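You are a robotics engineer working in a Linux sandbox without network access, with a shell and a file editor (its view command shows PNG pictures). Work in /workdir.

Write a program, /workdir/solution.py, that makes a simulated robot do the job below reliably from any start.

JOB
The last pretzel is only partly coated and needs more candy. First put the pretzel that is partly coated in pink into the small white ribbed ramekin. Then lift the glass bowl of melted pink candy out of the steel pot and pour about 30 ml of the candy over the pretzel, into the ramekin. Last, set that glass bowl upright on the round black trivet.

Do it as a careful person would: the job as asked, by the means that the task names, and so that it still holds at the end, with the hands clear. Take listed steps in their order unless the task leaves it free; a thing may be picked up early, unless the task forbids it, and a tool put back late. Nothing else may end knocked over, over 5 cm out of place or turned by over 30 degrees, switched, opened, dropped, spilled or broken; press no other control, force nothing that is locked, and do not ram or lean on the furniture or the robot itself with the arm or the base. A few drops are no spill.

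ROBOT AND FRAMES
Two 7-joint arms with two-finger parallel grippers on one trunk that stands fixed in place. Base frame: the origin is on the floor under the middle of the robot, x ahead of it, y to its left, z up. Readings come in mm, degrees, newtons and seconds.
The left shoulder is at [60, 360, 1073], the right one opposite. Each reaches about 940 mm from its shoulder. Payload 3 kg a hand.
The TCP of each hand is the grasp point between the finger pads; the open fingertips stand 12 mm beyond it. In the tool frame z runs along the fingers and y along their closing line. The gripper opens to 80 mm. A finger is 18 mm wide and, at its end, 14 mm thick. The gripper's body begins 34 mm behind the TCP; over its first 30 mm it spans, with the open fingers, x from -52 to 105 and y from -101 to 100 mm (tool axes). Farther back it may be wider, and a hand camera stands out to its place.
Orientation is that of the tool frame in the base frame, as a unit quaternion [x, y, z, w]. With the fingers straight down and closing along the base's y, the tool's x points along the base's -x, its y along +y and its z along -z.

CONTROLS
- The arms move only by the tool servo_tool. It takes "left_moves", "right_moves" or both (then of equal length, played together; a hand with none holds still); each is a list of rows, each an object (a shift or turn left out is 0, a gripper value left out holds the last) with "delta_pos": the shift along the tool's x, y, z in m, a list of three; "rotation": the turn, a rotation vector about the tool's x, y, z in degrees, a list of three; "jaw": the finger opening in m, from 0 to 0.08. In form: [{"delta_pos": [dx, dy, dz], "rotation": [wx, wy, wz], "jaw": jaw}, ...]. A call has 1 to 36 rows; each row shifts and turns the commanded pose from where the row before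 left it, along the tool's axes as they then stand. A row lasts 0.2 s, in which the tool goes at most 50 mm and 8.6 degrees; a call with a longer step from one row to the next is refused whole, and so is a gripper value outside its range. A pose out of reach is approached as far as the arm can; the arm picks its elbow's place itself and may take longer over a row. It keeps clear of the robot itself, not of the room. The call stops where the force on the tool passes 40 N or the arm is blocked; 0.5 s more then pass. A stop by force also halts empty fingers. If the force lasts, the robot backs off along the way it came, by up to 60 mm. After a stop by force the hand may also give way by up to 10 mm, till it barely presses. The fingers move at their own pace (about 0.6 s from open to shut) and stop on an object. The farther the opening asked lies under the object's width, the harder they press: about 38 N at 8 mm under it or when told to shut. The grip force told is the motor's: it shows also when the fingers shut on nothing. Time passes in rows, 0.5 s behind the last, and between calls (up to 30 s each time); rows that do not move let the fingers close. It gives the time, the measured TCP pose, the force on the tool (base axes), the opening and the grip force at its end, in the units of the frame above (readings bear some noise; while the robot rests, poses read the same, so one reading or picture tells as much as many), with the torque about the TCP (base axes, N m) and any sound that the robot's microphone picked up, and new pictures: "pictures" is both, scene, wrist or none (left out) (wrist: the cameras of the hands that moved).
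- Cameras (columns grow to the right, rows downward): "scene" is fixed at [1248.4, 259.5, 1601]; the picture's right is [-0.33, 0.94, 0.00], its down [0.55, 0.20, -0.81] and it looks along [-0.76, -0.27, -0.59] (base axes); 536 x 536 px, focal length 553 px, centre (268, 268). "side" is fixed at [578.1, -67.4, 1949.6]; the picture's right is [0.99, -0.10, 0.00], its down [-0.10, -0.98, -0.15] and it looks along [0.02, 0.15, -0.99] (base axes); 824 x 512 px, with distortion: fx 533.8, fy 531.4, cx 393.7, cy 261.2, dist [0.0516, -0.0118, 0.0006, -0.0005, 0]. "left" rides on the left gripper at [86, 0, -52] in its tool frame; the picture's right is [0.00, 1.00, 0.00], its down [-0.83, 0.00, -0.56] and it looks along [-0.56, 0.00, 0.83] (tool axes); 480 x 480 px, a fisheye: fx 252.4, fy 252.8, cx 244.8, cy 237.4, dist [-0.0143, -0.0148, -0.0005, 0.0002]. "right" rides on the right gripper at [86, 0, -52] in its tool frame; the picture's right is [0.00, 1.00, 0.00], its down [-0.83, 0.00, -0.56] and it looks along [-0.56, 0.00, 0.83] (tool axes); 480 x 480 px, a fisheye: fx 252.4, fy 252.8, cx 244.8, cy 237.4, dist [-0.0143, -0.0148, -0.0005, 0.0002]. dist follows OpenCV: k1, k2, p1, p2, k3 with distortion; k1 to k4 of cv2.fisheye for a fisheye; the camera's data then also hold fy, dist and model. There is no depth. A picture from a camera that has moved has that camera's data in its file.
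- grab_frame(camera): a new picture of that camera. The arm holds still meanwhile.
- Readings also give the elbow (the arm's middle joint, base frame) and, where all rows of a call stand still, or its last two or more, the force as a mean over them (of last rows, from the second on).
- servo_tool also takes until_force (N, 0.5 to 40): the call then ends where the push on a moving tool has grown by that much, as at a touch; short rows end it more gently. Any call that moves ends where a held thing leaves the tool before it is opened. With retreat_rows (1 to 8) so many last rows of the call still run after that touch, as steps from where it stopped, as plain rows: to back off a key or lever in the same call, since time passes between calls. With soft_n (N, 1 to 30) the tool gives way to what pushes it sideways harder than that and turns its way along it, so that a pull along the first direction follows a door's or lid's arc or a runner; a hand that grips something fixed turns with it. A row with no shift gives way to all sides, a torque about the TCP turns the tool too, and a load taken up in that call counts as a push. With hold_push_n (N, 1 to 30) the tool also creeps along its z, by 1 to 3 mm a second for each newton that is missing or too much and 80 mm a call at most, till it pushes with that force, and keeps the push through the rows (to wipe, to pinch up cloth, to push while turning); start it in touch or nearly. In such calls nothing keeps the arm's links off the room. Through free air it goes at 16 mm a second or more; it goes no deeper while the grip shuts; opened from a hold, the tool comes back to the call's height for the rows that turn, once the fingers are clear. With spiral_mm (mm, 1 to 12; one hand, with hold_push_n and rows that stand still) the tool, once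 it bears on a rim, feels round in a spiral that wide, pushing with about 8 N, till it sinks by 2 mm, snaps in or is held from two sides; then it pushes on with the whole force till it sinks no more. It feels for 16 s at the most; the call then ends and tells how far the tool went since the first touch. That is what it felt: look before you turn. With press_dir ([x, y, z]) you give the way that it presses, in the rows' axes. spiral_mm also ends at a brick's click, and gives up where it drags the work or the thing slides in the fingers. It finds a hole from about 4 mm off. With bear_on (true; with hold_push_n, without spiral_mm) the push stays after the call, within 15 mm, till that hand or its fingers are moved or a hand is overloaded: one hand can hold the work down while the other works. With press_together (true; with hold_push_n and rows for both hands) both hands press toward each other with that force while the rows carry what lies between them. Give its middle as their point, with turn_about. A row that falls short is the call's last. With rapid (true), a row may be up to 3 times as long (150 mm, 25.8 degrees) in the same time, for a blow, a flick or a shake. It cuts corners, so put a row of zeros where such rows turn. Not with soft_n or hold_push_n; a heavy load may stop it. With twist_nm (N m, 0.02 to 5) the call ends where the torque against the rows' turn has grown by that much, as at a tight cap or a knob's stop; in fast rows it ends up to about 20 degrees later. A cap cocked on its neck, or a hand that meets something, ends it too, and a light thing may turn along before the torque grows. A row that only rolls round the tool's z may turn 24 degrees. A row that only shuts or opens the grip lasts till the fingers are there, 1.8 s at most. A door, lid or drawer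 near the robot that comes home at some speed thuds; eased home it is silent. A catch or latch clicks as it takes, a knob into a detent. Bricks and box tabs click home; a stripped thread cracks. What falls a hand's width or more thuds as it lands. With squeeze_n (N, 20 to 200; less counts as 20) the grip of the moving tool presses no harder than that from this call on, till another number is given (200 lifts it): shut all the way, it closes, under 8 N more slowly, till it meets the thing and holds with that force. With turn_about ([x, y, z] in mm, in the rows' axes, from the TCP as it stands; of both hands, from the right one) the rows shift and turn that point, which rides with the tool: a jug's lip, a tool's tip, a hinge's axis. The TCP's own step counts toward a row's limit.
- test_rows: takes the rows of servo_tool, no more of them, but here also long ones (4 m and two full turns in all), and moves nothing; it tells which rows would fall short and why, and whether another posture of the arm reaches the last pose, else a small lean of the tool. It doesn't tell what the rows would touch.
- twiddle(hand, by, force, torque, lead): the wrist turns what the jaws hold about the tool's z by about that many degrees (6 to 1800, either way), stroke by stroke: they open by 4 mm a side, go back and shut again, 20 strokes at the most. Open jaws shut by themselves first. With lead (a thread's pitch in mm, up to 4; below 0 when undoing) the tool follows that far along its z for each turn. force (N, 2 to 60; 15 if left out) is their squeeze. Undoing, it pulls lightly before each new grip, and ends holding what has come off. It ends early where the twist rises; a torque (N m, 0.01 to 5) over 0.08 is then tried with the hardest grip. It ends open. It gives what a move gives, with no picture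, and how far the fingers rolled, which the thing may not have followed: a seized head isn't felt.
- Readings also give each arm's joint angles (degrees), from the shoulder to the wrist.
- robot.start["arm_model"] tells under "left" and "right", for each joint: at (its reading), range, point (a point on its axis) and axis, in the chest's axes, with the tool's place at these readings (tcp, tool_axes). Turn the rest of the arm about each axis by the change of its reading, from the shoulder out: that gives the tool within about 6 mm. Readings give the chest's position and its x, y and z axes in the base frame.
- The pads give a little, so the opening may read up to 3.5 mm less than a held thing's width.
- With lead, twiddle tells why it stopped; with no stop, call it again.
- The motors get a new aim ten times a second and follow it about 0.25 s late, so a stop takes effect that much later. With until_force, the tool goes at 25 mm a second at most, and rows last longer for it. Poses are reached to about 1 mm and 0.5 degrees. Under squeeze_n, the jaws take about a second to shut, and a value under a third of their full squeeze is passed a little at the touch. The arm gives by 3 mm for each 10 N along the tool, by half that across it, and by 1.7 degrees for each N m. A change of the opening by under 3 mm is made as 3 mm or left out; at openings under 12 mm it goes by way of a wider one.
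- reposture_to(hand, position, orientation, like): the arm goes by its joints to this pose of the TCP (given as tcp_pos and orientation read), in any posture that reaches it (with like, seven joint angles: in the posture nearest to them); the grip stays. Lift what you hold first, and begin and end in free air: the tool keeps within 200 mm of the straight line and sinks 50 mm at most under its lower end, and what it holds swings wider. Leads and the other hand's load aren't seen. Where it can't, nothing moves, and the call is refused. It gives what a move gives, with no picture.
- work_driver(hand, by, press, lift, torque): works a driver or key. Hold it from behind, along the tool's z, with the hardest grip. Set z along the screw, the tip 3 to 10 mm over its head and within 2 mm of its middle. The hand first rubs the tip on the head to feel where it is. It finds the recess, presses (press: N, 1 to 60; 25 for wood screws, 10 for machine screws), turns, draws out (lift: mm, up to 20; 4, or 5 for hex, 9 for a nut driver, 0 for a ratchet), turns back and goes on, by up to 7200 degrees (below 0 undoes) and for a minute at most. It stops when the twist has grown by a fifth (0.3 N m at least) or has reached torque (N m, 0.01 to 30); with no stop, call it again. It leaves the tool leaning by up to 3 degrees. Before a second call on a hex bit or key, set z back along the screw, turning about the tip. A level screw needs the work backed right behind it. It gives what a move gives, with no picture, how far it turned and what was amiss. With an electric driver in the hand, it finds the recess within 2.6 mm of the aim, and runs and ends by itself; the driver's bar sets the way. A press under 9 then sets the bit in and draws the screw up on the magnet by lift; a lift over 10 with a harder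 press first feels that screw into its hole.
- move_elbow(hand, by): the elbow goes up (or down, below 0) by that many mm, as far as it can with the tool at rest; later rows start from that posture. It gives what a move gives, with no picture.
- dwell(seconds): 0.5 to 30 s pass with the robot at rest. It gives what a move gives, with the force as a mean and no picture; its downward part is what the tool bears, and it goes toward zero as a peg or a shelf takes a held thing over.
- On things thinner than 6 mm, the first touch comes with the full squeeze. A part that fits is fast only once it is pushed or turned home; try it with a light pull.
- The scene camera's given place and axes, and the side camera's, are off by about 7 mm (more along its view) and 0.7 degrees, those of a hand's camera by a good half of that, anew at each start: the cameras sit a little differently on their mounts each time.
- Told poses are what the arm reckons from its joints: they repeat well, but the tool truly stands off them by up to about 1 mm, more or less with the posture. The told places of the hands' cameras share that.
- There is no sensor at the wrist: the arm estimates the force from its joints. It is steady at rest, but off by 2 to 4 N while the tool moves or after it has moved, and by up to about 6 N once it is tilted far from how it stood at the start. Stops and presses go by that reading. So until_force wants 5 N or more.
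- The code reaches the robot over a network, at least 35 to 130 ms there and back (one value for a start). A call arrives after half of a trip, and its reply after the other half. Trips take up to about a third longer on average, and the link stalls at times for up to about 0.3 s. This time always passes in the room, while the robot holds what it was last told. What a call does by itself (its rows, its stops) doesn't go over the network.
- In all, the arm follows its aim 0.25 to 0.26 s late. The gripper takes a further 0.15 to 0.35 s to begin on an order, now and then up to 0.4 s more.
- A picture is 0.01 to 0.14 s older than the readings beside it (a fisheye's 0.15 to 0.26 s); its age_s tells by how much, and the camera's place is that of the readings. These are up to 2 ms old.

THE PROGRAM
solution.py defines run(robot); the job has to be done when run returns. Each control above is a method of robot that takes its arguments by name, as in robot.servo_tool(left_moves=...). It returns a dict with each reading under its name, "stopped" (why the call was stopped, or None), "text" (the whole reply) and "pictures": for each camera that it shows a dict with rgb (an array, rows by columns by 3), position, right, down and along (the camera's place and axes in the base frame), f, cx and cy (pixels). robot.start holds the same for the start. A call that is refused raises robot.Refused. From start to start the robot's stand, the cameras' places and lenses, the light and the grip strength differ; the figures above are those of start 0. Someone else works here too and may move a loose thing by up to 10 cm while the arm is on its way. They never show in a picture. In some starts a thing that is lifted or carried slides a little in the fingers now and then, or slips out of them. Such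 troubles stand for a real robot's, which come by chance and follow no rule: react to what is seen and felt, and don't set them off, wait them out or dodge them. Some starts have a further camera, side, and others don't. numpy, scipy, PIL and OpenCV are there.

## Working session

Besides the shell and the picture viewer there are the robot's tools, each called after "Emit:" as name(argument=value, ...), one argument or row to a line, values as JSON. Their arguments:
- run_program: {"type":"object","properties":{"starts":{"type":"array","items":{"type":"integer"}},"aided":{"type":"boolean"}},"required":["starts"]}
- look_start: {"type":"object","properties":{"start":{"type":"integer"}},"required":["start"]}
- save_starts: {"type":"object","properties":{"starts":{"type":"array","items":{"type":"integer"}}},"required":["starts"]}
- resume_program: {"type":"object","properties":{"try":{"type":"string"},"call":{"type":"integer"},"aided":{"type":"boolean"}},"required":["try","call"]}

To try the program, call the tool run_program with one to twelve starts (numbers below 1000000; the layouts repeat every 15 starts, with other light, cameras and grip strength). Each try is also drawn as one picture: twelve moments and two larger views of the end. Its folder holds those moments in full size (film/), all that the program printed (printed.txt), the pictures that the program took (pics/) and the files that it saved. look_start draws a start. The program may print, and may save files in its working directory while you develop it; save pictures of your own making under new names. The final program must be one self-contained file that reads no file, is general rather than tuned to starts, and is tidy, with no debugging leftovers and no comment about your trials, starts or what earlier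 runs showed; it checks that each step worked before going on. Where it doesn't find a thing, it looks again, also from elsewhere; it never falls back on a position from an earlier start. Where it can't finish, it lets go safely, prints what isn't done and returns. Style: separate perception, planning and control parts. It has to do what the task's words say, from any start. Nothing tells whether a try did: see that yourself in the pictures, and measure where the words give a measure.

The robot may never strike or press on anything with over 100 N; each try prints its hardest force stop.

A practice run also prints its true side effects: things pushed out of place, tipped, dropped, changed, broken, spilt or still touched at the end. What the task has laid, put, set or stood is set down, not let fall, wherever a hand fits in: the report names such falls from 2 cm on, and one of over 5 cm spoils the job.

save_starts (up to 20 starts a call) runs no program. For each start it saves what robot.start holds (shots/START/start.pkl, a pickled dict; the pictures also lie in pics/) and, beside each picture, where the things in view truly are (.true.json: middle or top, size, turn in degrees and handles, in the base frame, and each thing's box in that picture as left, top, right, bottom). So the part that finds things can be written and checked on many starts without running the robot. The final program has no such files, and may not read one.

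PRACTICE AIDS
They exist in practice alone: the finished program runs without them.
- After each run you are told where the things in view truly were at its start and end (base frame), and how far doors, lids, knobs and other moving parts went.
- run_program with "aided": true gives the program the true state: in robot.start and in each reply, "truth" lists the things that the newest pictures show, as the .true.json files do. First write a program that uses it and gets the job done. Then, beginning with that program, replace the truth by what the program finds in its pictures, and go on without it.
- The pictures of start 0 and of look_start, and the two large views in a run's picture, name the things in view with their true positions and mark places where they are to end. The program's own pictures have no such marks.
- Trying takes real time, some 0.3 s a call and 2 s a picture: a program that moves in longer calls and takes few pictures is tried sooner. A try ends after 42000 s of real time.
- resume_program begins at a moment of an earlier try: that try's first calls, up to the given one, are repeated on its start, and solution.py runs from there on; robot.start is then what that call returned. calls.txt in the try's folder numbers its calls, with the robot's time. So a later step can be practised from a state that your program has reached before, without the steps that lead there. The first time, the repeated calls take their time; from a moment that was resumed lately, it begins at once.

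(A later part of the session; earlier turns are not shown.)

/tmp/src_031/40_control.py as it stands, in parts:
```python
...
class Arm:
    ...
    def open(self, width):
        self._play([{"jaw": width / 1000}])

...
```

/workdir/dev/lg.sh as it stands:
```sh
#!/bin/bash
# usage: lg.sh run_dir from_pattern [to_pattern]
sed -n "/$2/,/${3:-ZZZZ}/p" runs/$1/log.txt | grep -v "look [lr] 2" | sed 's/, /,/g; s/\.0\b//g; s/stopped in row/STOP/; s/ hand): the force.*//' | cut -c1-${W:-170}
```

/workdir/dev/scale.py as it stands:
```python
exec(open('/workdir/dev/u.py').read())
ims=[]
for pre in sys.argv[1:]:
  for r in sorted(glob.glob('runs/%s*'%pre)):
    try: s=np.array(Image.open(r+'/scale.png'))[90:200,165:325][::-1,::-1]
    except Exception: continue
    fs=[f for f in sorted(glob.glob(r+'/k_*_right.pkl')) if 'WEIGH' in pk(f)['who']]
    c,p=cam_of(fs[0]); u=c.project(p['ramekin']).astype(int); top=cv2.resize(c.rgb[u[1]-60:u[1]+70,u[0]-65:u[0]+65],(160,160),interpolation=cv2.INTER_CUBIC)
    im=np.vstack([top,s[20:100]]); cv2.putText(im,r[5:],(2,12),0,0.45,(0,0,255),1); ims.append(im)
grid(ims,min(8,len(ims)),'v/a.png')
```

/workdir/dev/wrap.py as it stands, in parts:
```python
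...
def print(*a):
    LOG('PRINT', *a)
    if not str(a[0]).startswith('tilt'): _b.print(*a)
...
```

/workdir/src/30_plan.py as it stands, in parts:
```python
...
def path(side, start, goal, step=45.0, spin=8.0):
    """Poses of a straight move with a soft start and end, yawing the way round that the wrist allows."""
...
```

```bash
cd /workdir; python3 dev/scale.py 032; dev/lg.sh 032_start39 17 80 | cut -c1-190
```

```text
5 survey/move r 20 t12.3 [589.7,-210.4,1140.2] yaw 175.1 [-0.2,55] F [2.2,-0.4,0.1] gap 79.9 0.1 spare 341 
6 survey/look PIC right pink  [660,-209,937] y-90 t0 ramek [750,-60,938] y-90 t0 glass [690,277,1038] y-90 t0 trive [660,-210,924] y-90 t0
7 survey/move r 6 t15.2 [619.6,-209.4,1170] yaw 174.8 [-0.1,25] F [3.3,-0.3,1.4] gap 79.9 0.1 spare 213 
8 survey/look PIC right pink  [660,-209,937] y-90 t0 ramek [750,-60,938] y-90 t0 glass [690,277,1038] y-90 t0 trive [660,-210,924] y-90 t0
9 survey/move l 5 t23.8 [539.5,250.5,1220.6] yaw -0.1 [-0.1,19.7] F [-0.5,-2.4,-0.7] gap 79.9 0 spare 96 
10 survey/look PIC left pink  [660,-209,937] y-90 t0 ramek [750,-60,938] y-90 t0 glass [690,277,1038] y-90 t0 trive [660,-210,924] y-90 t0
11 survey/move l 16 t28.7 [620.4,249.2,1199.5] yaw -89.7 [-0.3,0.2] F [-0.1,-3,-1.1] gap 79.9 0 spare 112 
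12 survey/look PIC left pink  [660,-209,937] y-90 t0 ramek [750,-60,938] y-90 t0 glass [690,277,1038] y-90 t0 trive [660,-210,924] y-90 t0
13 survey/move l 20 t34.3 [589,250.7,1179.2] yaw -175.3 [-0.1,55.1] F [-3.9,-3.2,0.8] gap 79.9 0.1 spare 339 
14 survey/look PIC left pink  [660,-209,937] y-90 t0 ramek [750,-60,938] y-90 t0 glass [690,277,1038] y-90 t0 trive [660,-210,924] y-90 t0
15 survey/move l 6 t37.2 [620.5,249.3,1210.3] yaw -175.2 [0.2,24.8] F [-0.9,-0.6,-1.2] gap 79.9 0.2 spare 200 
16 survey/look PIC left pink  [660,-209,937] y-90 t0 ramek [750,-60,938] y-90 t0 glass [690,277,1038] y-90 t0 trive [660,-210,924] y-90 t0
17 pick_pretzel/open r 1 t45 [620,-209.8,1169.9] yaw 174.8 [-0.1,25.1] F [2.3,-0.6,-1.7] gap 58.1 0.1 spare 214 
18 travel/move r 16 t48.8 [659.1,-200.3,999.6] yaw 91.9 [0,0] F [2.7,2.2,0] gap 58.1 0.1 spare 151 
19 pick_pretzel/look PIC right pink  [660,-209,937] y-90 t0 ramek [750,-60,938] y-90 t0 glass [690,277,1038] y-90 t0 trive [660,-210,924] y-90 t0
20 pick_pretzel/move r 5 t51.8 [659.1,-200.1,959.1] yaw 91.6 [0,0] F [2.6,0.7,1] gap 58.1 0.1 spare 160 
21 pick_pretzel/look PIC right pink  [660,-209,937] y-90 t0 ramek [750,-60,938] y-90 t0 glass [690,277,1038] y-90 t0 trive [660,-210,924] y-90 t0
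22 pick_pretzel/feel_toward r 16 t56.2 [658.6,-200.4,945.2] yaw 91.1 [0,0] F [2.5,0.4,0.6] gap 58.1 0.1 spare 163 STOP 14 (right
23 pick_pretzel/move r 2 t57.2 [659.4,-199.7,946.5] yaw 91.6 [0,0] F [2.6,-0.6,0.4] gap 58.1 0.1 spare 161 
24 pinch/open r 1 t58.2 [659,-199.1,946.6] yaw 91.6 [0,0] F [3.1,-0.4,1] gap 40 0.1 spare 162 
25 pick_pretzel/pinch r 1 t59.5 [659,-199.1,946.6] yaw 91.6 [0,0] F [3,-0.5,1] gap 35.9 0 spare 162 
26 pinch/open r 1 t61 [659,-199.1,946.6] yaw 91.6 [0,0] F [3,-0.5,1] gap 40 0.2 spare 162 
27 pick_pretzel/pinch r 1 t62.2 [659,-199.1,946.6] yaw 91.6 [0,0] F [3,-0.5,1] gap 35.1 0 spare 162 
28 pinch/open r 1 t63.5 [659,-199.1,946.6] yaw 91.6 [0,0] F [3,-0.5,1] gap 38.9 0 spare 162 
29 pick_pretzel/pinch r 1 t64.7 [659,-199.1,946.6] yaw 91.6 [0,0] F [3,-0.4,0.9] gap 31.1 22.2 spare 162 
30 pick_pretzel/move r 4 t66.1 [658.8,-199.2,952.7] yaw 91.6 [0,0] F [2.1,1,-0.2] gap 33.7 0 spare 161 
PRINT Trying the pretzel again: the pretzel is loose in the fingers.
31 rise_to/move r 5 t67.7 [659.2,-199.7,1021.5] yaw 91.6 [0.2,0.2] F [2.9,0,0.4] gap 33.7 0 spare 145 
32 let_go_of_pretzel/open r 1 t69 [659.2,-199.8,1021.4] yaw 91.6 [0.2,0.2] F [2.8,-0.1,0.4] gap 57.7 0 spare 145 
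33 rise_to/move r 2 t70 [659.5,-199,1048.5] yaw 91.6 [0.2,0.2] F [2.3,2,-0.9] gap 57.7 0 spare 136 
34 travel/move r 17 t74 [693.5,-58.8,1078.9] yaw 179.9 [0.2,24.4] F [2.1,-1.3,0.1] gap 57.7 0.1 spare 132 
35 locate/look PIC right pink  [659,-209,937] y-89 t0 ramek [750,-60,938] y-90 t0 glass [690,277,1038] y-90 t0 trive [660,-210,924] y-90 t0
36 put_pretzel_into_ramekin/glance PIC right pink  [659,-209,937] y-89 t0 ramek [750,-60,938] y-90 t0 glass [690,277,1038] y-90 t0 trive [660,-210,924] y-90 t0
37 pick_pretzel/open r 1 t76.1 [693.4,-58.9,1078.7] yaw 179.8 [0.2,24.4] F [2,-1.3,0.2] gap 57.7 0 spare 133 
38 travel/move r 16 t80 [658.4,-199.8,998.9] yaw 93.9 [0.1,0.1] F [2.6,0.9,0.6] gap 57.7 0.1 spare 152 
42 pick_pretzel/feel_toward r 17 t87.3 [658.5,-200.1,945.5] yaw 91.8 [-0.1,-0.1] F [4.9,0.4,0.7] gap 57.7 0.1 spare 163 STOP 14 (right
43 pick_pretzel/move r 2 t88.3 [658.6,-200.3,946.3] yaw 91.8 [-0.1,-0.1] F [4.2,0.6,0] gap 57.7 0.1 spare 163 
44 pinch/open r 1 t89.8 [658.7,-200.3,946.3] yaw 91.8 [-0.1,-0.1] F [4.2,0.6,0] gap 40 0.1 spare 163 
45 pick_pretzel/pinch r 1 t91.2 [658.7,-200.3,946.3] yaw 91.8 [-0.1,-0.1] F [4.2,0.6,0] gap 35.9 0.1 spare 163 
46 pinch/open r 1 t92.5 [658.7,-200.3,946.3] yaw 91.8 [-0.1,-0.1] F [4.2,0.7,0] gap 40 0.1 spare 163 
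47 pick_pretzel/pinch r 1 t93.5 [658.7,-200.3,946.3] yaw 91.8 [-0.1,-0.1] F [4.3,0.6,0] gap 35.1 0.1 spare 163 
48 pinch/open r 1 t94.8 [658.7,-200.3,946.3] yaw 91.8 [-0.1,-0.1] F [4.2,0.6,0.1] gap 38.9 0.1 spare 163 
49 pick_pretzel/pinch r 1 t95.8 [658.7,-200.3,946.3] yaw 91.8 [-0.1,-0.1] F [4.2,0.6,0.1] gap 34 0 spare 163 
50 pinch/open r 1 t97.4 [658.7,-200.3,946.3] yaw 91.8 [-0.1,-0.1] F [4.3,0.7,0.1] gap 38.1 0 spare 163 
51 pick_pretzel/pinch r 1 t98.4 [658.7,-200.3,946.3] yaw 91.8 [-0.1,-0.1] F [4.2,0.6,0] gap 32.6 1.2 spare 163 
52 pinch/open r 1 t99.7 [658.7,-200.3,946.3] yaw 91.8 [-0.1,-0.1] F [4.3,0.6,0.1] gap 36.6 0.1 spare 163 
53 pick_pretzel/pinch r 1 t101.1 [658.7,-200.3,946.3] yaw 91.8 [-0.1,-0.1] F [4.3,0.7,-0.1] gap 28.9 22.9 spare 163 STOP 1 (right hand): the held thing left the tool; the
54 pick_pretzel/move r 4 t102.5 [658.7,-200.4,952.5] yaw 91.8 [-0.1,-0.1] F [2.5,-0.8,-1.2] gap 28.9 22.3 spare 162 
55 rise_to/move r 6 t104.4 [658,-200.3,1012.9] yaw 91.8 [-0.1,-0.1] F [3.4,0.1,-0.4] gap 28.9 23.1 spare 149 
56 lower_pretzel/move r 8 t106.6 [749.7,-58.8,1013.5] yaw 91.8 [-0.1,-0.1] F [2.4,1.5,-1] gap 28.9 23.1 spare 20 
57 lower_pretzel/look PIC right pink  [750,-68,1004] y-89 t0 ramek [750,-60,938] y-90 t0 glass [690,277,1038] y-90 t0 trive [660,-210,924] y-90 t0
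58 lower_pretzel/move r 4 t109.1 [749.4,-56.1,985.5] yaw 92.3 [-0.1,-0.1] F [0.7,0.3,0.5] gap 28.9 23 spare 24 
59 lower_pretzel/feel_toward r 12 t112.1 [749.5,-56,949.2] yaw 91.8 [-0,-0.2] F [3.1,-0.2,0.2] gap 28.9 22.4 spare 30 
60 lower_pretzel/open r 1 t113.5 [749.7,-56,949.7] yaw 91.8 [0.2,0.2] F [2.7,-0.7,-0.3] gap 32.9 0 spare 28 
61 lower_pretzel/move r 8 t115.7 [749,-56.1,1021] yaw 91.8 [0.2,0.2] F [3.4,1.3,0.1] gap 32.9 0 spare 16 
62 rise_to/move r 2 t116.7 [749.2,-56,1048.8] yaw 91.8 [0.2,0.2] F [2.5,-0.3,0.6] gap 32.9 0 spare 9 
63 travel/move r 17 t120.7 [692.6,-59.5,1079.2] yaw 180.2 [-0.3,24.4] F [3.8,-0.5,-0.3] gap 32.9 0 spare 134 
70 travel/move l 4 t136.9 [632.6,277.1,1158.3] yaw -179.6 [0.3,24.4] F [-2.5,-0.5,-0.4] gap 79.9 0 spare 223 
71 locate/look PIC left pink  [750,-65,927] y-89 t0 ramek [750,-60,938] y-90 t0 glass [690,277,1038] y-90 t0 trive [660,-210,924] y-90 t0
72 find_bowl/glance PIC left pink  [750,-65,927] y-89 t0 ramek [750,-60,938] y-90 t0 glass [690,277,1038] y-90 t0 trive [660,-210,924] y-90 t0
73 grip_bowl/move l 8 t140.6 [712,340.3,1127.4] yaw -200.3 [-0,0.1] F [-1,-3,-0.6] gap 31.4 0.1 spare 79 
74 grip_bowl/look PIC left pink  [750,-65,927] y-89 t0 ramek [750,-60,938] y-90 t0 glass [690,277,1038] y-90 t0 trive [660,-210,924] y-90 t0
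75 grip_bowl/move l 4 t143.1 [714.1,343,1097.7] yaw -200.1 [-0,0.1] F [0.4,-1.5,0.5] gap 31.4 0.1 spare 89 
76 grip_bowl/feel_toward l 9 t145.6 [714,343,1064.5] yaw -199.9 [-0.1,-0.2] F [0.4,-1.6,-0.2] gap 31.4 0 spare 99 
77 grip_bowl/move l 2 t146.6 [712.7,340.4,1065.4] yaw -199.9 [-0.1,-0.2] F [-1.2,1,-1.4] gap 12.9 0.6 spare 100 
78 grip_bowl/feel_toward l 7 t148.6 [712.6,339.9,1050.8] yaw -199.9 [0.1,0.1] F [-0.5,-2.8,0.1] gap 12.6 0.1 spare 106 
79 grip_bowl/shut l 1 t149.8 [712.5,339.8,1051] yaw -199.9 [1,0.1] F [-0.8,-2,0] gap 6.3 31.2 spare 105 
80 lift_bowl/move l 6 t151.8 [713.7,339.8,1058.5] yaw -200.3 [4.6,-0.1] F [0,-1.4,-6.9] gap 5.5 31.1 spare 96 
91 pour_in_turns/tilt_bowl l 21 t174.9 [734,35.8,1052.4] yaw -125.8 [5.2,43.5] F [-1.1,0.8,-5.9] gap 5.9 31.2 spare 57 
92 check_hold/look PIC left pink  [750,-65,927] y-89 t0 ramek [750,-60,938] y-90 t0 glass [794,4,1043] y-21 t43 trive [660,-210,924] y-90 t0
93 tilt_bowl/move l 6 t177.8 [731.3,35.8,1054.8] yaw -121.3 [8.9,42.9] F [-1,-1,-8.3] gap 5.9 30.9 spare 60 
94 let_candy_run/glance PIC right pink  [750,-65,927] y-89 t0 ramek [750,-60,938] y-90 t0 glass [793,6,1049] y-18 t43 trive [660,-210,924] y-90 t0
POUR t 177.8 tilt 43.21 raw 0 ml 0 rate 0.00 aim [0,0]
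95 pour_in_turns/let_candy_run l 1 t178.8 [731.3,35.8,1054.9] yaw -121.3 [8.9,42.9] F [-1.1,-1.1,-8.2] gap 5.9 30.9 spare 60 
96 let_candy_run/glance PIC right pink  [750,-65,927] y-89 t0 ramek [750,-60,938] y-90 t0 glass [793,6,1049] y-18 t43 trive [660,-210,924] y-90 t0
POUR t 178.8 tilt 43.21 raw 0 ml 0 rate 0.00 aim [0,0]
97 pour_in_turns/let_candy_run l 1 t179.8 [731.2,35.8,1054.9] yaw -121.3 [8.9,42.9] F [-1.1,-1,-8.2] gap 5.9 31.1 spare 60 
98 let_candy_run/glance PIC right pink  [750,-65,927] y-89 t0 ramek [750,-60,938] y-90 t0 glass [793,6,1049] y-18 t43 trive [660,-210,924] y-90 t0
POUR t 179.8 tilt 43.38 raw 0 ml 0.1 rate 0.18 aim [0,0]
99 pour_in_turns/let_candy_run l 1 t180.8 [731.2,35.8,1054.9] yaw -121.3 [8.9,42.9] F [-1.1,-1.1,-8.2] gap 5.9 30.6 spare 60 
117 pour_in_turns/let_candy_run l 1 t189.8 [730.4,34.4,1054.7] yaw -121.6 [8.7,44.5] F [-1.7,-0.9,-8] gap 5.9 30.5 spare 60 
118 let_candy_run/glance PIC right pink  [750,-65,927] y-89 t0 ramek [750,-60,938] y-90 t0 glass [792,5,1048] y-18 t44 trive [660,-210,924] y-90 t0
POUR t 189.8 tilt 45.08 raw 0 ml 0.6 rate 0.45 aim [0,0]
119 pour_in_turns/let_candy_run l 1 t191 [730.3,34.3,1054.9] yaw -121.5 [9,45] F [-2.5,-1.1,-7] gap 5.9 30.5 spare 61 
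120 let_candy_run/glance PIC right pink  [750,-65,927] y-89 t0 ramek [750,-60,938] y-90 t0 glass [792,4,1049] y-19 t44 trive [660,-210,924] y-90 t0
POUR t 191 tilt 45.25 raw 0 ml 0.6 rate 0.43 aim [0,0]
121 pour_in_turns/let_candy_run l 1 t192 [730,34.4,1054.3] yaw -121.5 [8.8,44.9] F [-0.5,-1.1,-6.7] gap 5.9 30.9 spare 60 
122 let_candy_run/glance PIC right pink  [750,-65,927] y-89 t0 ramek [750,-60,938] y-90 t0 glass [792,5,1048] y-19 t44 trive [660,-210,924] y-90 t0
POUR t 192 tilt 45.46 raw 0 ml 0.6 rate 0.46 aim [0,0]
123 pour_in_turns/let_candy_run l 1 t193 [730.2,34.4,1054.1] yaw -121.5 [8.8,44.9] F [-0.4,-1.2,-6.6] gap 5.9 30.5 spare 60 
124 let_candy_run/glance PIC right pink  [750,-65,927] y-89 t0 ramek [750,-60,938] y-90 t0 glass [792,5,1048] y-19 t44 trive [660,-210,924] y-90 t0
POUR t 193 tilt 45.63 raw 0 ml 0.6 rate 0.45 aim [0,0]
125 pour_in_turns/let_candy_run l 1 t194 [730.3,33.7,1054.6] yaw -121.7 [8.6,45.6] F [-2.4,-1.4,-7.8] gap 5.9 31.1 spare 59 
126 let_candy_run/glance PIC right pink  [750,-65,927] y-89 t0 ramek [750,-60,938] y-90 t0 glass [792,4,1048] y-19 t45 trive [660,-210,924] y-90 t0
POUR t 194 tilt 45.80 raw 0 ml 0.6 rate 0.45 aim [0,0]
POUR t 202.1 tilt 47.17 raw 0 ml 0.6 rate 0.45 aim [0,0]
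143 pour_in_turns/let_candy_run l 1 t203.2 [729.9,33.3,1054.7] yaw -121.8 [8.7,46.6] F [-3.1,-0.2,-5.8] gap 5.9 31.1 spare 60 
144 let_candy_run/glance PIC right pink  [750,-65,928] y-89 t0 ramek [750,-60,938] y-90 t0 glass [791,3,1048] y-20 t46 trive [660,-210,924] y-90 t0
POUR t 203.2 tilt 47.34 raw 0 ml 0.6 rate 0.44 aim [0,0]
145 pour_in_turns/let_candy_run l 1 t204.2 [729.9,32.4,1054.6] yaw -121.8 [8.6,47.5] F [-3.4,-1.5,-6.3] gap 5.9 30.7 spare 59 
146 let_candy_run/glance PIC right pink  [750,-65,928] y-89 t0 ramek [750,-60,938] y-90 t0 glass [791,2,1047] y-20 t47 trive [660,-210,924] y-90 t0
POUR t 204.2 tilt 47.53 raw 0 ml 0.6 rate 0.45 aim [0,0]
147 pour_in_turns/let_candy_run l 1 t205.2 [729.9,32.4,1054.6] yaw -121.8 [8.6,47.5] F [-3.4,-1.2,-6.2] gap 5.9 31 spare 59 
148 let_candy_run/glance PIC right pink  [750,-65,928] y-89 t0 ramek [750,-60,938] y-90 t0 glass [791,2,1047] y-20 t47 trive [660,-210,924] y-90 t0
POUR t 205.2 tilt 47.70 raw 0 ml 0.6 rate 0.45 aim [0,0]
149 pour_in_turns/let_candy_run l 1 t206.2 [729.4,32.6,1054.3] yaw -121.8 [8.6,47.5] F [-0.8,-0.5,-6] gap 5.9 30.5 spare 60 
150 let_candy_run/glance PIC right pink  [750,-65,928] y-89 t0 ramek [750,-60,938] y-90 t0 glass [790,2,1047] y-20 t47 trive [660,-210,924] y-90 t0
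POUR t 206.2 tilt 47.87 raw 1.4 ml 1.3 rate 0.62 aim [0,0]
151 pour_in_turns/let_candy_run l 1 t207.2 [729.4,32.6,1054.3] yaw -121.8 [8.6,47.5] F [-0.7,-0.6,-6.1] gap 6.3 30.9 spare 60 
152 let_candy_run/glance PIC right pink  [750,-65,928] y-89 t0 ramek [750,-60,938] y-90 t0 glass [790,2,1047] y-20 t47 trive [660,-210,924] y-90 t0
POUR t 207.2 tilt 48.04 raw 3.5 ml 2.8 rate 0.92 aim [0,0]
153 pour_in_turns/let_candy_run l 1 t208.2 [729,32.6,1054.4] yaw -121.7 [8.7,48.1] F [-2.8,-0.6,-6.3] gap 6.3 30.8 spare 60 
154 let_candy_run/glance PIC right pink  [750,-65,928] y-89 t0 ramek [750,-60,938] y-90 t0 glass [790,2,1047] y-21 t47 trive [660,-210,924] y-90 t0
POUR t 208.2 tilt 48.21 raw 4.7 ml 4.3 rate 1.11 aim [0,0]
155 pour_in_turns/let_candy_run l 1 t209.3 [730.6,34,1054.8] yaw -121.8 [8.6,48] F [-2.2,0.4,-7.6] gap 6.3 30.7 spare 60 
156 let_candy_run/glance PIC right pink  [750,-65,928] y-89 t0 ramek [750,-60,938] y-90 t0 glass [792,4,1047] y-21 t47 trive [660,-210,924] y-90 t0
POUR t 209.3 tilt 48.38 raw 6.6 ml 6.1 rate 1.27 aim [1.5,1.5]
157 pour_in_turns/let_candy_run l 1 t210.3 [732,35.4,1054.4] yaw -121.8 [8.6,48] F [-1.1,-0.1,-7.2] gap 6.3 31.2 spare 60 
158 let_candy_run/glance PIC right pink  [750,-65,928] y-89 t0 ramek [750,-60,938] y-90 t0 glass [793,5,1047] y-21 t47 trive [660,-210,924] y-90 t0
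POUR t 210.3 tilt 48.57 raw 8.6 ml 8 rate 1.46 aim [3,3]
159 pour_in_turns/let_candy_run l 1 t211.3 [733.8,36.3,1054.9] yaw -121.8 [8.7,47.9] F [-1.1,-1.8,-6.7] gap 6.3 30.9 spare 59 
160 let_candy_run/glance PIC right pink  [750,-65,928] y-89 t0 ramek [750,-60,938] y-90 t0 glass [795,6,1047] y-21 t47 trive [660,-210,924] y-90 t0
POUR t 211.3 tilt 48.74 raw 10.7 ml 10.1 rate 1.61 aim [4.5,4.5]
161 pour_in_turns/let_candy_run l 1 t212.3 [734.9,37.5,1054.6] yaw -121.9 [8.6,48.8] F [-2,-1.2,-7.4] gap 6.3 31.4 spare 59 
162 let_candy_run/glance PIC right pink  [750,-65,928] y-89 t0 ramek [750,-60,938] y-90 t0 glass [796,7,1047] y-21 t48 trive [660,-210,924] y-90 t0
POUR t 212.3 tilt 48.91 raw 13.6 ml 12.6 rate 1.82 aim [6,6]
163 pour_in_turns/let_candy_run l 1 t213.3 [736.8,38,1054.8] yaw -121.9 [8.5,48.7] F [-0.4,-1.7,-5.2] gap 6.3 31.2 spare 57 
164 let_candy_run/glance PIC right pink  [750,-65,928] y-89 t0 ramek [750,-60,938] y-90 t0 glass [798,7,1047] y-21 t48 trive [660,-210,924] y-90 t0
POUR t 213.3 tilt 49.08 raw 15.8 ml 15.1 rate 1.93 aim [7.5,5.9]
165 pour_in_turns/let_candy_run l 1 t214.3 [738.4,36.2,1054.5] yaw -121.8 [8.8,48.9] F [-0.7,-0.4,-7.6] gap 6.3 31.6 spare 56 
166 let_candy_run/glance PIC right pink  [750,-65,927] y-89 t0 ramek [750,-60,938] y-90 t0 glass [799,6,1047] y-21 t48 trive [660,-210,924] y-90 t0
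POUR t 214.3 tilt 49.25 raw 16.7 ml 17 rate 1.86 aim [9,4.4]
167 pour_in_turns/let_candy_run l 1 t215.3 [738.2,35.2,1055] yaw -121.8 [8.8,48.9] F [-0.8,-0.2,-7.1] gap 6.3 31.1 spare 55 
168 let_candy_run/glance PIC right pink  [750,-65,927] y-89 t0 ramek [750,-60,938] y-90 t0 glass [799,4,1047] y-21 t48 trive [660,-210,924] y-90 t0
POUR t 215.3 tilt 49.42 raw 18.2 ml 18.8 rate 1.80 aim [9,2.9]
170 let_candy_run/glance PIC right pink  [750,-65,927] y-89 t0 ramek [750,-60,938] y-90 t0 glass [799,3,1047] y-21 t48 trive [660,-210,924] y-90 t0
POUR t 216.3 tilt 49.59 raw 19.6 ml 20.5 rate 1.75 aim [8.9,1.7]
171 pour_in_turns/let_candy_run l 1 t217.3 [736.1,32.5,1055] yaw -121.9 [8.8,49.3] F [-1.3,-1.5,-6.1] gap 6.3 31 spare 56 
172 let_candy_run/glance PIC right pink  [750,-65,927] y-89 t0 ramek [750,-60,938] y-90 t0 glass [797,2,1047] y-21 t48 trive [660,-210,924] y-90 t0
POUR t 217.3 tilt 49.76 raw 21.3 ml 22.2 rate 1.71 aim [7.4,1.5]
173 pour_in_turns/let_candy_run l 1 t218.2 [735,32.9,1055] yaw -122 [8.5,49.5] F [-1.4,-1.8,-7.7] gap 6.3 30.8 spare 56 
174 let_candy_run/glance PIC right pink  [750,-65,927] y-89 t0 ramek [750,-60,938] y-90 t0 glass [796,2,1047] y-21 t49 trive [660,-210,924] y-90 t0
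POUR t 218.2 tilt 49.93 raw 22.5 ml 23.8 rate 1.70 aim [5.9,1.5]
175 pour_in_turns/let_candy_run l 1 t219.2 [733.5,31,1055.2] yaw -121.9 [8.8,49.7] F [-1.4,-2.4,-6.3] gap 6.3 31 spare 57 
176 let_candy_run/glance PIC right pink  [750,-65,927] y-89 t0 ramek [750,-60,938] y-90 t0 glass [794,1,1048] y-21 t49 trive [660,-210,924] y-90 t0
POUR t 219.2 tilt 50.08 raw 23.2 ml 25.4 rate 1.64 aim [4.4,0.4]
177 pour_in_turns/let_candy_run l 1 t220.2 [732,30.5,1054.9] yaw -121.9 [8.8,49.7] F [-3.4,-0.2,-6.9] gap 6.3 30.7 spare 58 
178 let_candy_run/glance PIC right pink  [750,-65,927] y-89 t0 ramek [750,-60,938] y-90 t0 glass [793,0,1047] y-21 t49 trive [660,-210,924] y-90 t0
POUR t 220.2 tilt 50.25 raw 24.5 ml 27 rate 1.61 aim [2.9,-0.1]
179 pour_in_turns/tilt_bowl l 5 t222.2 [735.8,37.7,1054] yaw -121.2 [8.6,38.1] F [-0.8,-0.8,-6.9] gap 6.3 31.7 spare 56 
185 pour_in_turns/tilt_bowl l 14 t231.6 [738.7,40.8,1040.6] yaw -117.2 [8.3,8.9] F [0,-1.6,-8] gap 5.5 31 spare 48 
186 check_hold/look PIC left pink  [750,-65,927] y-89 t0 ramek [750,-60,938] y-90 t0 glass [800,12,1031] y-7 t9 trive [660,-210,924] y-90 t0
205 set_bowl_on_trivet/move l 11 t264.9 [603,-212,1089.9] yaw -179.8 [-0.2,24.4] F [-1.3,-1,-0.7] gap 20.7 0 spare 26 
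206 set_bowl_on_trivet/look PIC left pink  [750,-65,928] y-89 t1 ramek [750,-60,938] y-90 t0 glass [661,-213,970] y-24 t0 trive [660,-210,924] y-90 t0
PRINT Done,with about 29 ml of candy poured.
207 rise_to/move l 5 t267.3 [603.4,-212.5,1120.1] yaw -179.9 [-0.2,24.3] F [-0.8,-3.2,-1.3] gap 20.7 0.1 spare 17 
208 clear_hands/move l 16 t271.1 [479,360.2,1181.8] yaw -179.9 [0,0.1] F [-0.6,-1.2,-2.6] gap 20.7 0 spare 243 
209 clear_hands/move r 2 t272.2 [479.9,-359.9,1182.9] yaw -79 [0.2,-0.1] F [2.8,1,0.1] gap 0 13.7 spare 242 
JOB 916.5087101401411 [-2.5666859   4.17686595 -4.08499575  0.09364554 -0.06083498 -0.06852097] [ 2.60933388 -1.44765802 -4.0517315  -0.27675951  0.22604881  0.3961954 ] 
213 travel/move r 11 t284.9 [692.5,-58.4,1078.9] yaw 179.9 [-0.1,24.2] F [2.5,-1.3,-1.1] gap 21.8 0.1 spare 133 
215 rise_to/move r 4 t287.5 [692.3,-59.1,1130.1] yaw 180 [-0.1,24.2] F [4.1,-0.8,-0.3] gap 21.8 0.1 spare 117 
216 travel/move r 11 t290.3 [480.5,-360.2,1181.4] yaw 180.1 [-0.1,0.1] F [2.3,-0.1,-0.1] gap 21.8 0 spare 242 
217 travel/move r 25 t295.9 [480.4,-359.9,1184] yaw -0.1 [-0.2,-0] F [2.7,0.9,-0.1] gap 21.8 0.1 spare 240 
218 travel/move r 12 t299.2 [743.8,-22.3,1114.9] yaw 0.1 [0.3,-0.1] F [1.4,0.9,0] gap 21.8 0 spare -18 
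219 WEIGH/move r 5 t300.8 [750.3,-18.4,983.6] yaw -0.1 [-0,0.1] F [0.9,-0.3,-0.3] gap 21.8 0 spare 7 
220 WEIGH/move r 6 t302.6 [749.9,-17.1,952.6] yaw -0.1 [-0.3,-0.2] F [4.3,0.6,0.6] gap 21.8 0.1 spare 12 
221 WEIGH/shut r 1 t304 [749.7,-17.8,954.4] yaw -0.1 [-1,-0.3] F [3.5,0.8,4] gap 6.7 30.9 spare 12 
222 WEIGH/move r 11 t306.9 [750.6,-17.7,1081.3] yaw 0 [0.7,0.2] F [2.6,1.4,-2.5] gap 6.7 31 spare -16 
223 WEIGH/move r 23 t312.1 [700.7,-524.8,1080.8] yaw 0.1 [0.2,-0.1] F [1.5,0.9,-3.6] gap 6.7 31 spare 88 
```

View /workdir/v/a.png

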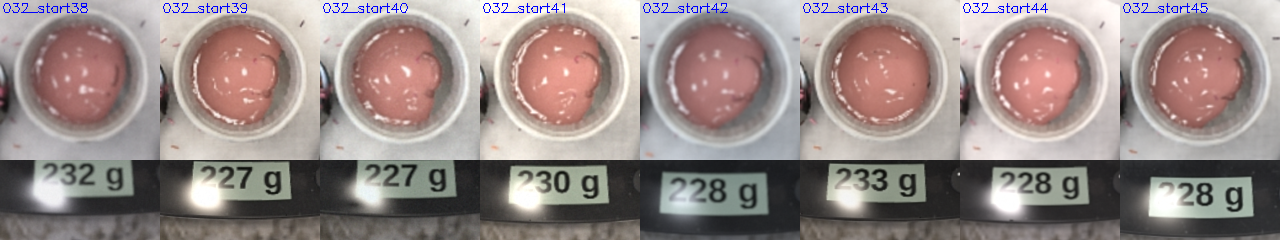

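```bash
cd /workdir && cat dev/lg.sh; for d in runs/031_* runs/032_*; do echo -n "${d:5}: "; grep -E "pick_pretzel/(pinch|move)|lower_pretzel/(move|feel)" $d/log.txt | awk '/pinch/{f=1} f{for(i=1;i<=NF;i++) if($i=="gap") printf "%s%s/%s ", ($2~/pinch/?"":"m"), $(i+1), $(i+2)}'; echo; done; grep -n "^29 \|^53 \|^30 " runs/032_start39/calls.txt | cut -c1-250; grep "^53 " runs/032_start39/log.txt | cut -c130-
```

```text
#!/bin/bash
# usage: lg.sh run_dir from_pattern [to_pattern]
sed -n "/$2/,/${3:-ZZZZ}/p" runs/$1/log.txt | grep -v "look [lr] 2" | sed 's/, /,/g; s/\.0\b//g; s/stopped in row/STOP/; s/ hand): the force.*//' | cut -c1-${W:-170}
031_start32: 35.9/0.1 35.1/0.2 33.2/5.1 m33.2/4.9 m33.2/4.3 m33.2/4.7 m33.2/5.2 m37.0/0.0 
031_start33: 36.0/0.2 34.9/0.0 31.7/20.3 m31.7/20.6 m31.7/20.6 m31.7/20.5 m31.7/20.4 m35.3/0.1 
031_start34: 36.0/0.1 34.9/0.1 32.8/6.6 m32.8/5.8 m32.8/5.9 m32.8/5.8 m32.8/6.2 m36.0/0.0 
031_start35: 36.0/0.1 35.0/0.1 31.7/22.6 m31.7/22.3 m31.7/21.9 m31.7/22.6 m31.7/22.2 m34.6/0.0 
031_start36: 36.0/0.0 35.1/0.1 33.0/6.2 m33.0/5.5 m33.0/5.5 m33.0/5.5 m33.0/5.3 m36.9/0.0 
031_start37: 36.0/0.0 35.0/0.3 33.0/6.5 m33.0/7.0 m33.0/6.2 m33.0/6.5 m33.0/6.6 m36.0/0.0 
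032_start38: 36.1/0.1 35.0/0.0 33.1/6.4 m33.1/6.6 m33.1/6.5 m33.1/5.8 m33.1/6.1 m36.9/0.0 
032_start39: 35.9/0.0 35.1/0.0 31.1/22.2 m33.7/0.0 m57.7/0.0 m57.7/0.1 35.9/0.1 35.1/0.1 34.0/0.0 32.6/1.2 28.9/22.9 m28.9/22.3 m28.9/23.1 m28.9/23.0 m28.9/22.4 m32.9/0.0 
032_start40: 36.0/0.2 35.0/0.1 31.8/15.4 m31.8/15.4 m31.8/15.5 m31.8/15.5 m31.8/15.2 m34.9/0.0 
032_start41: 36.0/0.1 35.0/0.0 33.0/6.6 m33.0/6.8 m33.0/6.4 m33.0/6.8 m33.0/6.7 m36.0/0.1 
032_start42: 36.1/0.0 35.0/0.1 33.4/0.0 32.7/0.8 31.5/3.7 31.2/5.3 m31.2/5.9 m31.2/5.5 m31.2/5.7 m31.2/5.9 m34.2/0.0 
032_start43: 36.0/0.2 35.0/0.1 31.7/22.4 m31.7/21.7 m31.7/22.2 m31.7/22.3 m31.7/21.6 m35.3/0.0 
032_start44: 36.0/0.0 35.1/0.1 33.1/5.6 m33.1/5.9 m33.1/5.4 m33.1/6.2 m33.1/5.9 m37.1/0.0 
032_start45: 36.0/0.0 35.0/0.0 32.9/6.1 m32.9/6.1 m32.9/6.3 m32.9/5.9 m32.9/6.2 m36.0/0.1 
29:29 64.7 s servo_tool
30:30 66.1 s servo_tool
53:53 101.1 s servo_tool
in row 1 (right hand): the held thing left the tool; the commanded pose is now the measured one
```

```bash
cd /workdir && cat > solution.py <<'E'
import numpy as np
def run(robot):
    def j(w,**k):
        r=robot.servo_tool(right_moves=[{"jaw":w/1000}],**k); return r['right_finger_gap']
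    out=[]
    for w in np.arange(36,32.9,-0.2):
        a=j(40); out.append('%.1f:%.1f/%.1f'%(w,a,j(w,squeeze_n=20)))
    print('from 40',*out); out=[]
    for w in np.arange(36,32.9,-0.2):
        a=j(w+4); out.append('%.1f:%.1f/%.1f'%(w,a,j(w,squeeze_n=20)))
    print('from +4',*out); out=[]
    for w in np.arange(36,32.9,-0.2):
        a=j(50); out.append('%.1f:%.1f/%.1f'%(w,a,j(w,squeeze_n=20)))
    print('from 50',*out); out=[]
    for w in np.arange(36,32.9,-0.2):
        a=j(40,squeeze_n=200); out.append('%.1f:%.1f/%.1f'%(w,a,j(w)))
    print('200',*out); out=[]
E
```

```text
(no output)
```

Emit:
run_program(
  starts=[39],
  aided=true,
)

```text
start 39: the program ran to its end; ended at 156 s after 128 calls; force stops 0; side effects: none; picture: runs/033_start39/film.png
truly, at the start (base frame, mm): pink dipped pretzel middle [660.0, -209.0, 937.0], turned -90.0 degrees; ramekin middle [750.0, -60.0, 938.0], turned -90.0 degrees; glass dipping bowl middle [690.0, 277.0, 1038.0], turned -90.0 degrees; trivet middle [660.0, -210.0, 924.0], turned -90.0 degrees; steamer insert middle [699.0, 280.0, 1025.0], turned -79.0 degrees; steel pot middle [698.0, 280.0, 988.0], turned -80.0 degrees; small glass bowl middle [668.0, 105.0, 934.0], turned -90.0 degrees; kitchen towel middle [739.0, 395.0, 917.0], its own corners [[573.0, 566.0, 917.0], [619.0, 198.0, 917.0], [903.0, 224.0, 917.0], [865.0, 588.0, 917.0]], 100% lying open; ribbed spoon middle [681.0, 20.0, 923.0], turned -6.0 degrees; parchment sheet middle [741.0, 26.0, 918.0], its own corners [[589.0, 300.0, 915.0], [596.0, -271.0, 926.0], [889.0, -189.0, 951.0], [894.0, 300.0, 915.0]], 99% lying open
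truly, at the end (base frame, mm): pink dipped pretzel middle [660.0, -209.0, 937.0], turned -90.0 degrees; ramekin middle [750.0, -60.0, 938.0], turned -90.0 degrees; glass dipping bowl middle [690.0, 277.0, 1038.0], turned -90.0 degrees; trivet middle [660.0, -210.0, 924.0], turned -90.0 degrees; steamer insert middle [699.0, 280.0, 1025.0], turned -79.0 degrees; steel pot middle [698.0, 280.0, 988.0], turned -80.0 degrees; small glass bowl middle [668.0, 105.0, 934.0], turned -90.0 degrees; kitchen towel middle [739.0, 395.0, 917.0], its own corners [[573.0, 566.0, 917.0], [619.0, 198.0, 917.0], [903.0, 224.0, 917.0], [865.0, 588.0, 917.0]], 100% lying open; ribbed spoon middle [681.0, 20.0, 923.0], turned -6.0 degrees; parchment sheet middle [741.0, 26.0, 918.0], its own corners [[589.0, 300.0, 915.0], [596.0, -271.0, 926.0], [888.0, -188.0, 953.0], [894.0, 300.0, 915.0]], 99% lying open
from 40 36.0:40.0/35.9 35.8:40.0/35.9 35.6:40.0/35.9 35.4:40.0/35.1 35.2:40.0/35.1 35.0:40.0/35.1 34.8:40.0/35.1 34.6:40.0/35.1 34.4:40.0/34.0 34.2:40.0/34.0 34.0:40.0/34.0 33.8:40.0/34.0 33.6:40.0/34.0 33.4:40.0/32.9 33.2:40.0/32.9 33.0:40.0/34.0
from +4 36.0:40.0/35.9 35.8:40.0/35.9 35.6:40.0/35.9 35.4:38.9/35.1 35.2:38.9/35.1 35.0:38.9/35.1 34.8:38.9/35.1 34.6:38.9/35.1 34.4:38.1/34.0 34.2:38.1/34.0 34.0:38.1/34.0 33.8:38.1/34.0 33.6:38.1/34.0 33.4:37.0/32.9 33.2:37.0/32.9 33.0:37.0/32.9
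from 50 36.0:50.0/36.6 35.8:50.3/35.5 35.6:49.6/37.7 35.4:49.6/34.8 35.2:49.6/34.8 35.0:49.6/34.8 34.8:49.6/34.8 34.6:49.6/34.0 34.4:50.3/34.4 34.2:50.3/34.4 34.0:49.6/33.7 33.8:49.6/33.7 33.6:50.0/33.7 33.4:50.0/32.9 33.2:50.0/32.9 33.0:50.0/32.9
200 36.0:40.0/35.9 35.8:40.0/35.9 35.6:40.0/35.9 35.4:40.0/35.1 35.2:40.0/35.1 35.0:40.0/35.1 34.8:40.0/35.1 34.6:40.0/35.1 34.4:40.0/34.0 34.2:40.0/34.0 34.0:40.0/34.0 33.8:40.0/34.0 33.6:40.0/34.0 33.4:40.0/32.9 33.2:40.0/32.9 33.0:40.0/32.9
```

```bash
cd /workdir && cat > solution.py <<'E'
import numpy as np
def run(robot):
    rng=np.random.default_rng(0); R=[]
    def j(w,**k):
        a=robot.servo_tool(right_moves=[{"jaw":w/1000}],**k)['right_finger_gap']
        b=robot.dwell(seconds=0.5)['right_finger_gap']; R.append((w,a,b)); return b
    j(40,squeeze_n=20)
    for i in range(80):
        w=round(rng.uniform(32,36),1); g=j(w); j(round(g+rng.uniform(3,5 if i<30 else 20),1))
    np.save('j.npy',np.array(R))
E
```

```text
(no output)
```

Emit:
run_program(
  starts=[39],
  aided=true,
)

```text
start 39: the program ran to its end; ended at 382 s after 322 calls; force stops 0; side effects: none; picture: runs/034_start39/film.png
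truly, at the start (base frame, mm): pink dipped pretzel middle [660.0, -209.0, 937.0], turned -90.0 degrees; ramekin middle [750.0, -60.0, 938.0], turned -90.0 degrees; glass dipping bowl middle [690.0, 277.0, 1038.0], turned -90.0 degrees; trivet middle [660.0, -210.0, 924.0], turned -90.0 degrees; steamer insert middle [699.0, 280.0, 1025.0], turned -79.0 degrees; steel pot middle [698.0, 280.0, 988.0], turned -80.0 degrees; small glass bowl middle [668.0, 105.0, 934.0], turned -90.0 degrees; kitchen towel middle [739.0, 395.0, 917.0], its own corners [[573.0, 566.0, 917.0], [619.0, 198.0, 917.0], [903.0, 224.0, 917.0], [865.0, 588.0, 917.0]], 100% lying open; ribbed spoon middle [681.0, 20.0, 923.0], turned -6.0 degrees; parchment sheet middle [741.0, 26.0, 918.0], its own corners [[589.0, 300.0, 915.0], [596.0, -271.0, 926.0], [889.0, -189.0, 951.0], [894.0, 300.0, 915.0]], 99% lying open
truly, at the end (base frame, mm): pink dipped pretzel middle [660.0, -209.0, 937.0], turned -90.0 degrees; ramekin middle [750.0, -60.0, 938.0], turned -90.0 degrees; glass dipping bowl middle [690.0, 277.0, 1038.0], turned -90.0 degrees; trivet middle [660.0, -210.0, 924.0], turned -90.0 degrees; steamer insert middle [699.0, 280.0, 1025.0], turned -79.0 degrees; steel pot middle [698.0, 280.0, 988.0], turned -80.0 degrees; small glass bowl middle [668.0, 105.0, 934.0], turned -90.0 degrees; kitchen towel middle [739.0, 395.0, 917.0], its own corners [[573.0, 566.0, 917.0], [619.0, 198.0, 917.0], [903.0, 224.0, 917.0], [865.0, 588.0, 917.0]], 100% lying open; ribbed spoon middle [681.0, 20.0, 923.0], turned -6.0 degrees; parchment sheet middle [741.0, 26.0, 918.0], its own corners [[589.0, 300.0, 915.0], [596.0, -271.0, 926.0], [888.0, -188.0, 953.0], [894.0, 300.0, 915.0]], 99%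 lying open
```

```bash
cd /workdir && python3 -c "
import numpy as np
R=np.load('runs/034_start39/j.npy')
print(' '.join('%.1f>%s%.1f'%(w,'' if a==b else '(%.1f)'%a,b) for w,a,b in R[:130]))
"
```

```text
40.0>40.0 34.5>34.0 37.5>37.0 32.2>31.8 34.8>35.1 35.3>35.1 39.9>40.0 34.4>34.0 38.5>38.1 34.2>34.0 38.9>38.9 35.3>35.1 38.1>38.1 35.4>35.1 38.2>38.1 34.9>35.1 38.5>38.1 35.5>35.1 39.2>38.9 33.2>32.9 36.7>37.0 32.1>31.8 35.0>35.1 34.7>35.1 39.4>38.9 34.5>34.0 37.8>38.1 36.0>35.1 40.1>40.0 34.7>35.1 39.4>38.9 34.8>35.1 38.9>38.9 32.5>31.8 36.2>35.9 34.1>32.9 36.5>35.9 33.9>32.9 37.7>38.1 35.7>35.1 38.8>38.9 34.3>34.0 37.6>38.1 34.4>34.0 37.7>38.1 33.6>34.0 38.8>38.9 32.9>32.9 37.1>37.0 32.3>31.8 36.5>35.9 35.1>35.9 39.4>38.9 35.5>35.1 38.2>38.1 33.3>32.9 36.2>35.9 33.8>32.9 37.5>37.0 32.9>32.9 36.0>35.9 33.6>32.9 39.3>38.9 32.4>31.8 44.7>45.1 33.2>32.9 47.3>47.0 32.8>32.2 51.2>51.1 33.5>32.9 37.7>38.1 34.5>34.0 52.8>53.3 33.8>32.6 51.8>51.8 34.0>33.7 43.9>43.7 34.5>34.8 54.7>54.8 35.8>36.6 47.4>47.7 35.0>34.8 46.3>46.6 34.1>33.7 50.1>50.0 33.7>33.3 48.8>48.5 34.8>34.0 52.8>52.9 32.5>31.8 47.2>47.0 35.7>35.1 54.6>54.0 32.1>32.6 50.3>50.3 35.9>(38.5)35.5 54.8>54.4 32.6>32.6 52.1>52.5 35.6>35.5 52.5>52.5 33.9>35.1 42.1>42.2 35.2>35.1 53.8>54.0 33.1>32.9 45.1>45.1 33.8>33.7 52.5>52.5 32.2>32.2 47.6>47.0 34.5>34.0 37.5>37.4 34.9>34.0 37.3>37.4 35.0>34.0 45.7>46.2 35.7>36.3 40.4>40.3 35.4>35.1 39.2>39.2 33.4>33.3 43.6>43.3 35.9>35.5 48.1>47.7 33.0>32.9 40.0>40.0 35.6>35.9 42.7>42.9 32.5>32.9
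```

```bash
cd /workdir && ls -d runs/02* runs/030*; ls dev; for d in runs/02[1-9]_* runs/030*; do echo "== $d"; head -c 900 $d/printed.txt; done 2>/dev/null | cut -c1-330 | head -70
```

```text
runs/020_start24
runs/020_start28
runs/020_start30
runs/020_start31
runs/021_start24
runs/022_start24
runs/023_start24
runs/024_start24
runs/025_start24
runs/026_start24
runs/027_start24
runs/028_start30
runs/029_start31
runs/030_start31
base.py
build.sh
cam.py
e1.py
e10.py
e2.py
e3.py
e4.py
e5.py
e6.py
e7.py
e8.py
e9.py
edgeplot.py
flowdata.py
hold.py
lg.sh
mont.py
mounts.pkl
pourpics.py
pourplot.py
pp2.py
pred.py
pz.py
res.py
scale.py
series.py
slipdata.py
t.py
u.py
weights.py
wrap.py
x1.py
x2.py
xw.py
== runs/021_start24
== runs/022_start24
== runs/023_start24
== runs/024_start24
0 touch 945.6 z 945.6 [0.6 1. ] yaw 91 28.8/8.4 28.4/12.6 27.0/7.0 held 27.0/7.5
1 touch 945.6 z 945.9 [-1.3  1.3] yaw 90 31.0/0.1 30.0/0.7 26.8/26.5 held 26.4/24.9
2 touch 945.6 z 945.8 [-0.4  0.6] yaw 91 27.0/2.2 26.8/2.2 26.4/5.1 held 26.4/4.5
3 touch 945.5 z 945.6 [ 0.1 -0.1] yaw 90 26.8/1.4 26.6/2.9 26.2/4.4 held 26.2/3.7
4 touch 945.4 z 945.5 [-0.7 -0.4] yaw 87 28.4/0.1 27.4/0.3 24.4/27.1 held 24.4/26.8
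5 touch 945.6 z 946.2 [ 0.6 -0.2] yaw 87 27.0/0.1 26.4/1.3 25.4/3.1 held 25.6/3.9
== runs/025_start24
-15 [  0.3 -14.9  10.1] 30.8/6.3 30.0/13.1 28.2/17.5 moved [0. 0. 0.] 0.0 0 held 28.0/17.6 [ 0.  0. 10.] 0
-11 [  0.  -11.2   9.9] 29.2/5.0 28.8/8.8 28.0/17.9 moved [0. 0. 0.] 0.0 0 held 28.0/18.1 [ 0.  0. 10.] 0
-7 [-0.2 -6.9 10.1] 29.2/5.6 28.8/9.1 28.0/17.4 moved [0. 0. 0.] 0.0 0 held 28.0/17.4 [ 0.  0. 10.] 0
-4 [-0.8 -3.9 10.4] 28.4/2.9 27.6/5.8 27.2/14.9 moved [-1. -2.  0.] 0.0 0 held 27.2/15.9 [-1. -1. 10.] 0
-1 [ 0.2 -1.1 10.1] 30.0/0.5 28.4/7.2 27.4/18.1 moved [0. 0. 0.] 0.0 0 held 27.4/17.6 [ 0.  0. 11.] 0
2 [-0.3  1.3  8.9] 29.0/3.9 28.4/7.1 27.4/17.7 moved [-1.  2.  0.] 0.0 0 held 27.4/17.3 [-1.  2. 10.] 0
5 [1.1 5.3 9.9] 32.6/0.8 31.2/5.3 29.8/16.5 moved [1. 0. 0.] -1.0 0 held 29.8/16.8 [ 1.  0. 10.] 0
9 [ 0.2  9.3 10.6] 32.8/0.5 30.8/6.8 30.0/14.5 moved [ 0. -1.  0.] 1.0 0 held 30.0/13.9 [ 0. -1. 10.] 0
== runs/026_start24
-8 [-0.1 -7.9 10.6] 31.0/6.3 30.0/13.1 28.2/17.6 moved [0. 0. 0.] -1.0 0 held 28.0/17.6 [ 0.  0. 10.] 0
-10 [  0.  -11.   10.5] 29.2/5.6 28.8/8.7 28.0/17.6 moved [0. 0. 0.] 0.0 0 held 28.0/17.6 [ 0.  0. 10.] 0
-6 [ 0.4 -6.1 10.1] 29.2/5.2 28.8/8.2 27.8/18.0 moved [0. 0. 0.] 1.0 0 held 27.8/17.6 [ 0.  0. 10.] 0
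-9 [-0.2 -8.7 10.4] 30.4/1.6 28.4/10.4 27.8/18.6 moved [0. 1. 0.] -1.0 0 held 27.8/17.7 [ 0.  0. 10.] 0
== runs/027_start24
0 [ 658.9 -197.3  952.9] 33.0 5.5
1 [ 657.6 -197.   952.9] 33.2 4.9
2 [ 657.6 -195.6  952.8] 33.2 5.4
3 [ 656.2 -196.8  953.2] 33.2 4.4
== runs/028_start30
== runs/029_start31
== runs/030_start31
```

```bash
cd /workdir && python3 -c "
import json
for t in json.load(open('start0/pics/000_scene.true.json')) if __import__('os').path.exists('start0/pics/000_scene.true.json') else json.load(open(sorted(__import__('glob').glob('shots/*/pics/*scene.true.json'))[0])):
    if 'dipped' in str(t)[:60]: print(t)
"; cat > solution.py <<'E'
import numpy as np
def run(robot):
    rng=np.random.default_rng(0); R=[]
    def j(w,**k):
        r=robot.servo_tool(right_moves=[{"jaw":w/1000}],**k); a=r['right_gripper_force']
        r=robot.dwell(seconds=0.6); return r['right_finger_gap'],a,r['right_gripper_force']
    def probe(lo):
        while 1:
            j(rng.uniform(50,58)); g=j(rng.uniform(38.5,39.5))[0]
            g2=j(g+3.2)[0]-3; g3=j(g2+7)[0]-7; g4=j(g3+2)[0]-2
            e=np.mean([g,g2,g3,g4]); n=np.floor(e-lo)
            if e-n<lo+0.4: break
        x=j(g4-n,squeeze_n=20); print('%.2f(%.1f)>%.1f/%.1f/%.1f'%(e-n,np.ptp([g,g2,g3,g4]),*x),end=' ')
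    for lo in (35.2,34.9,34.7,34.5,34.4,34.3,34.2,34.1,34.0,34.8,33.8,33.6,34.6,33.4,33.2,33.0,34.6,32.6,32.2,34.6,33.6): probe(lo)
E
```

```text
(no output)
```

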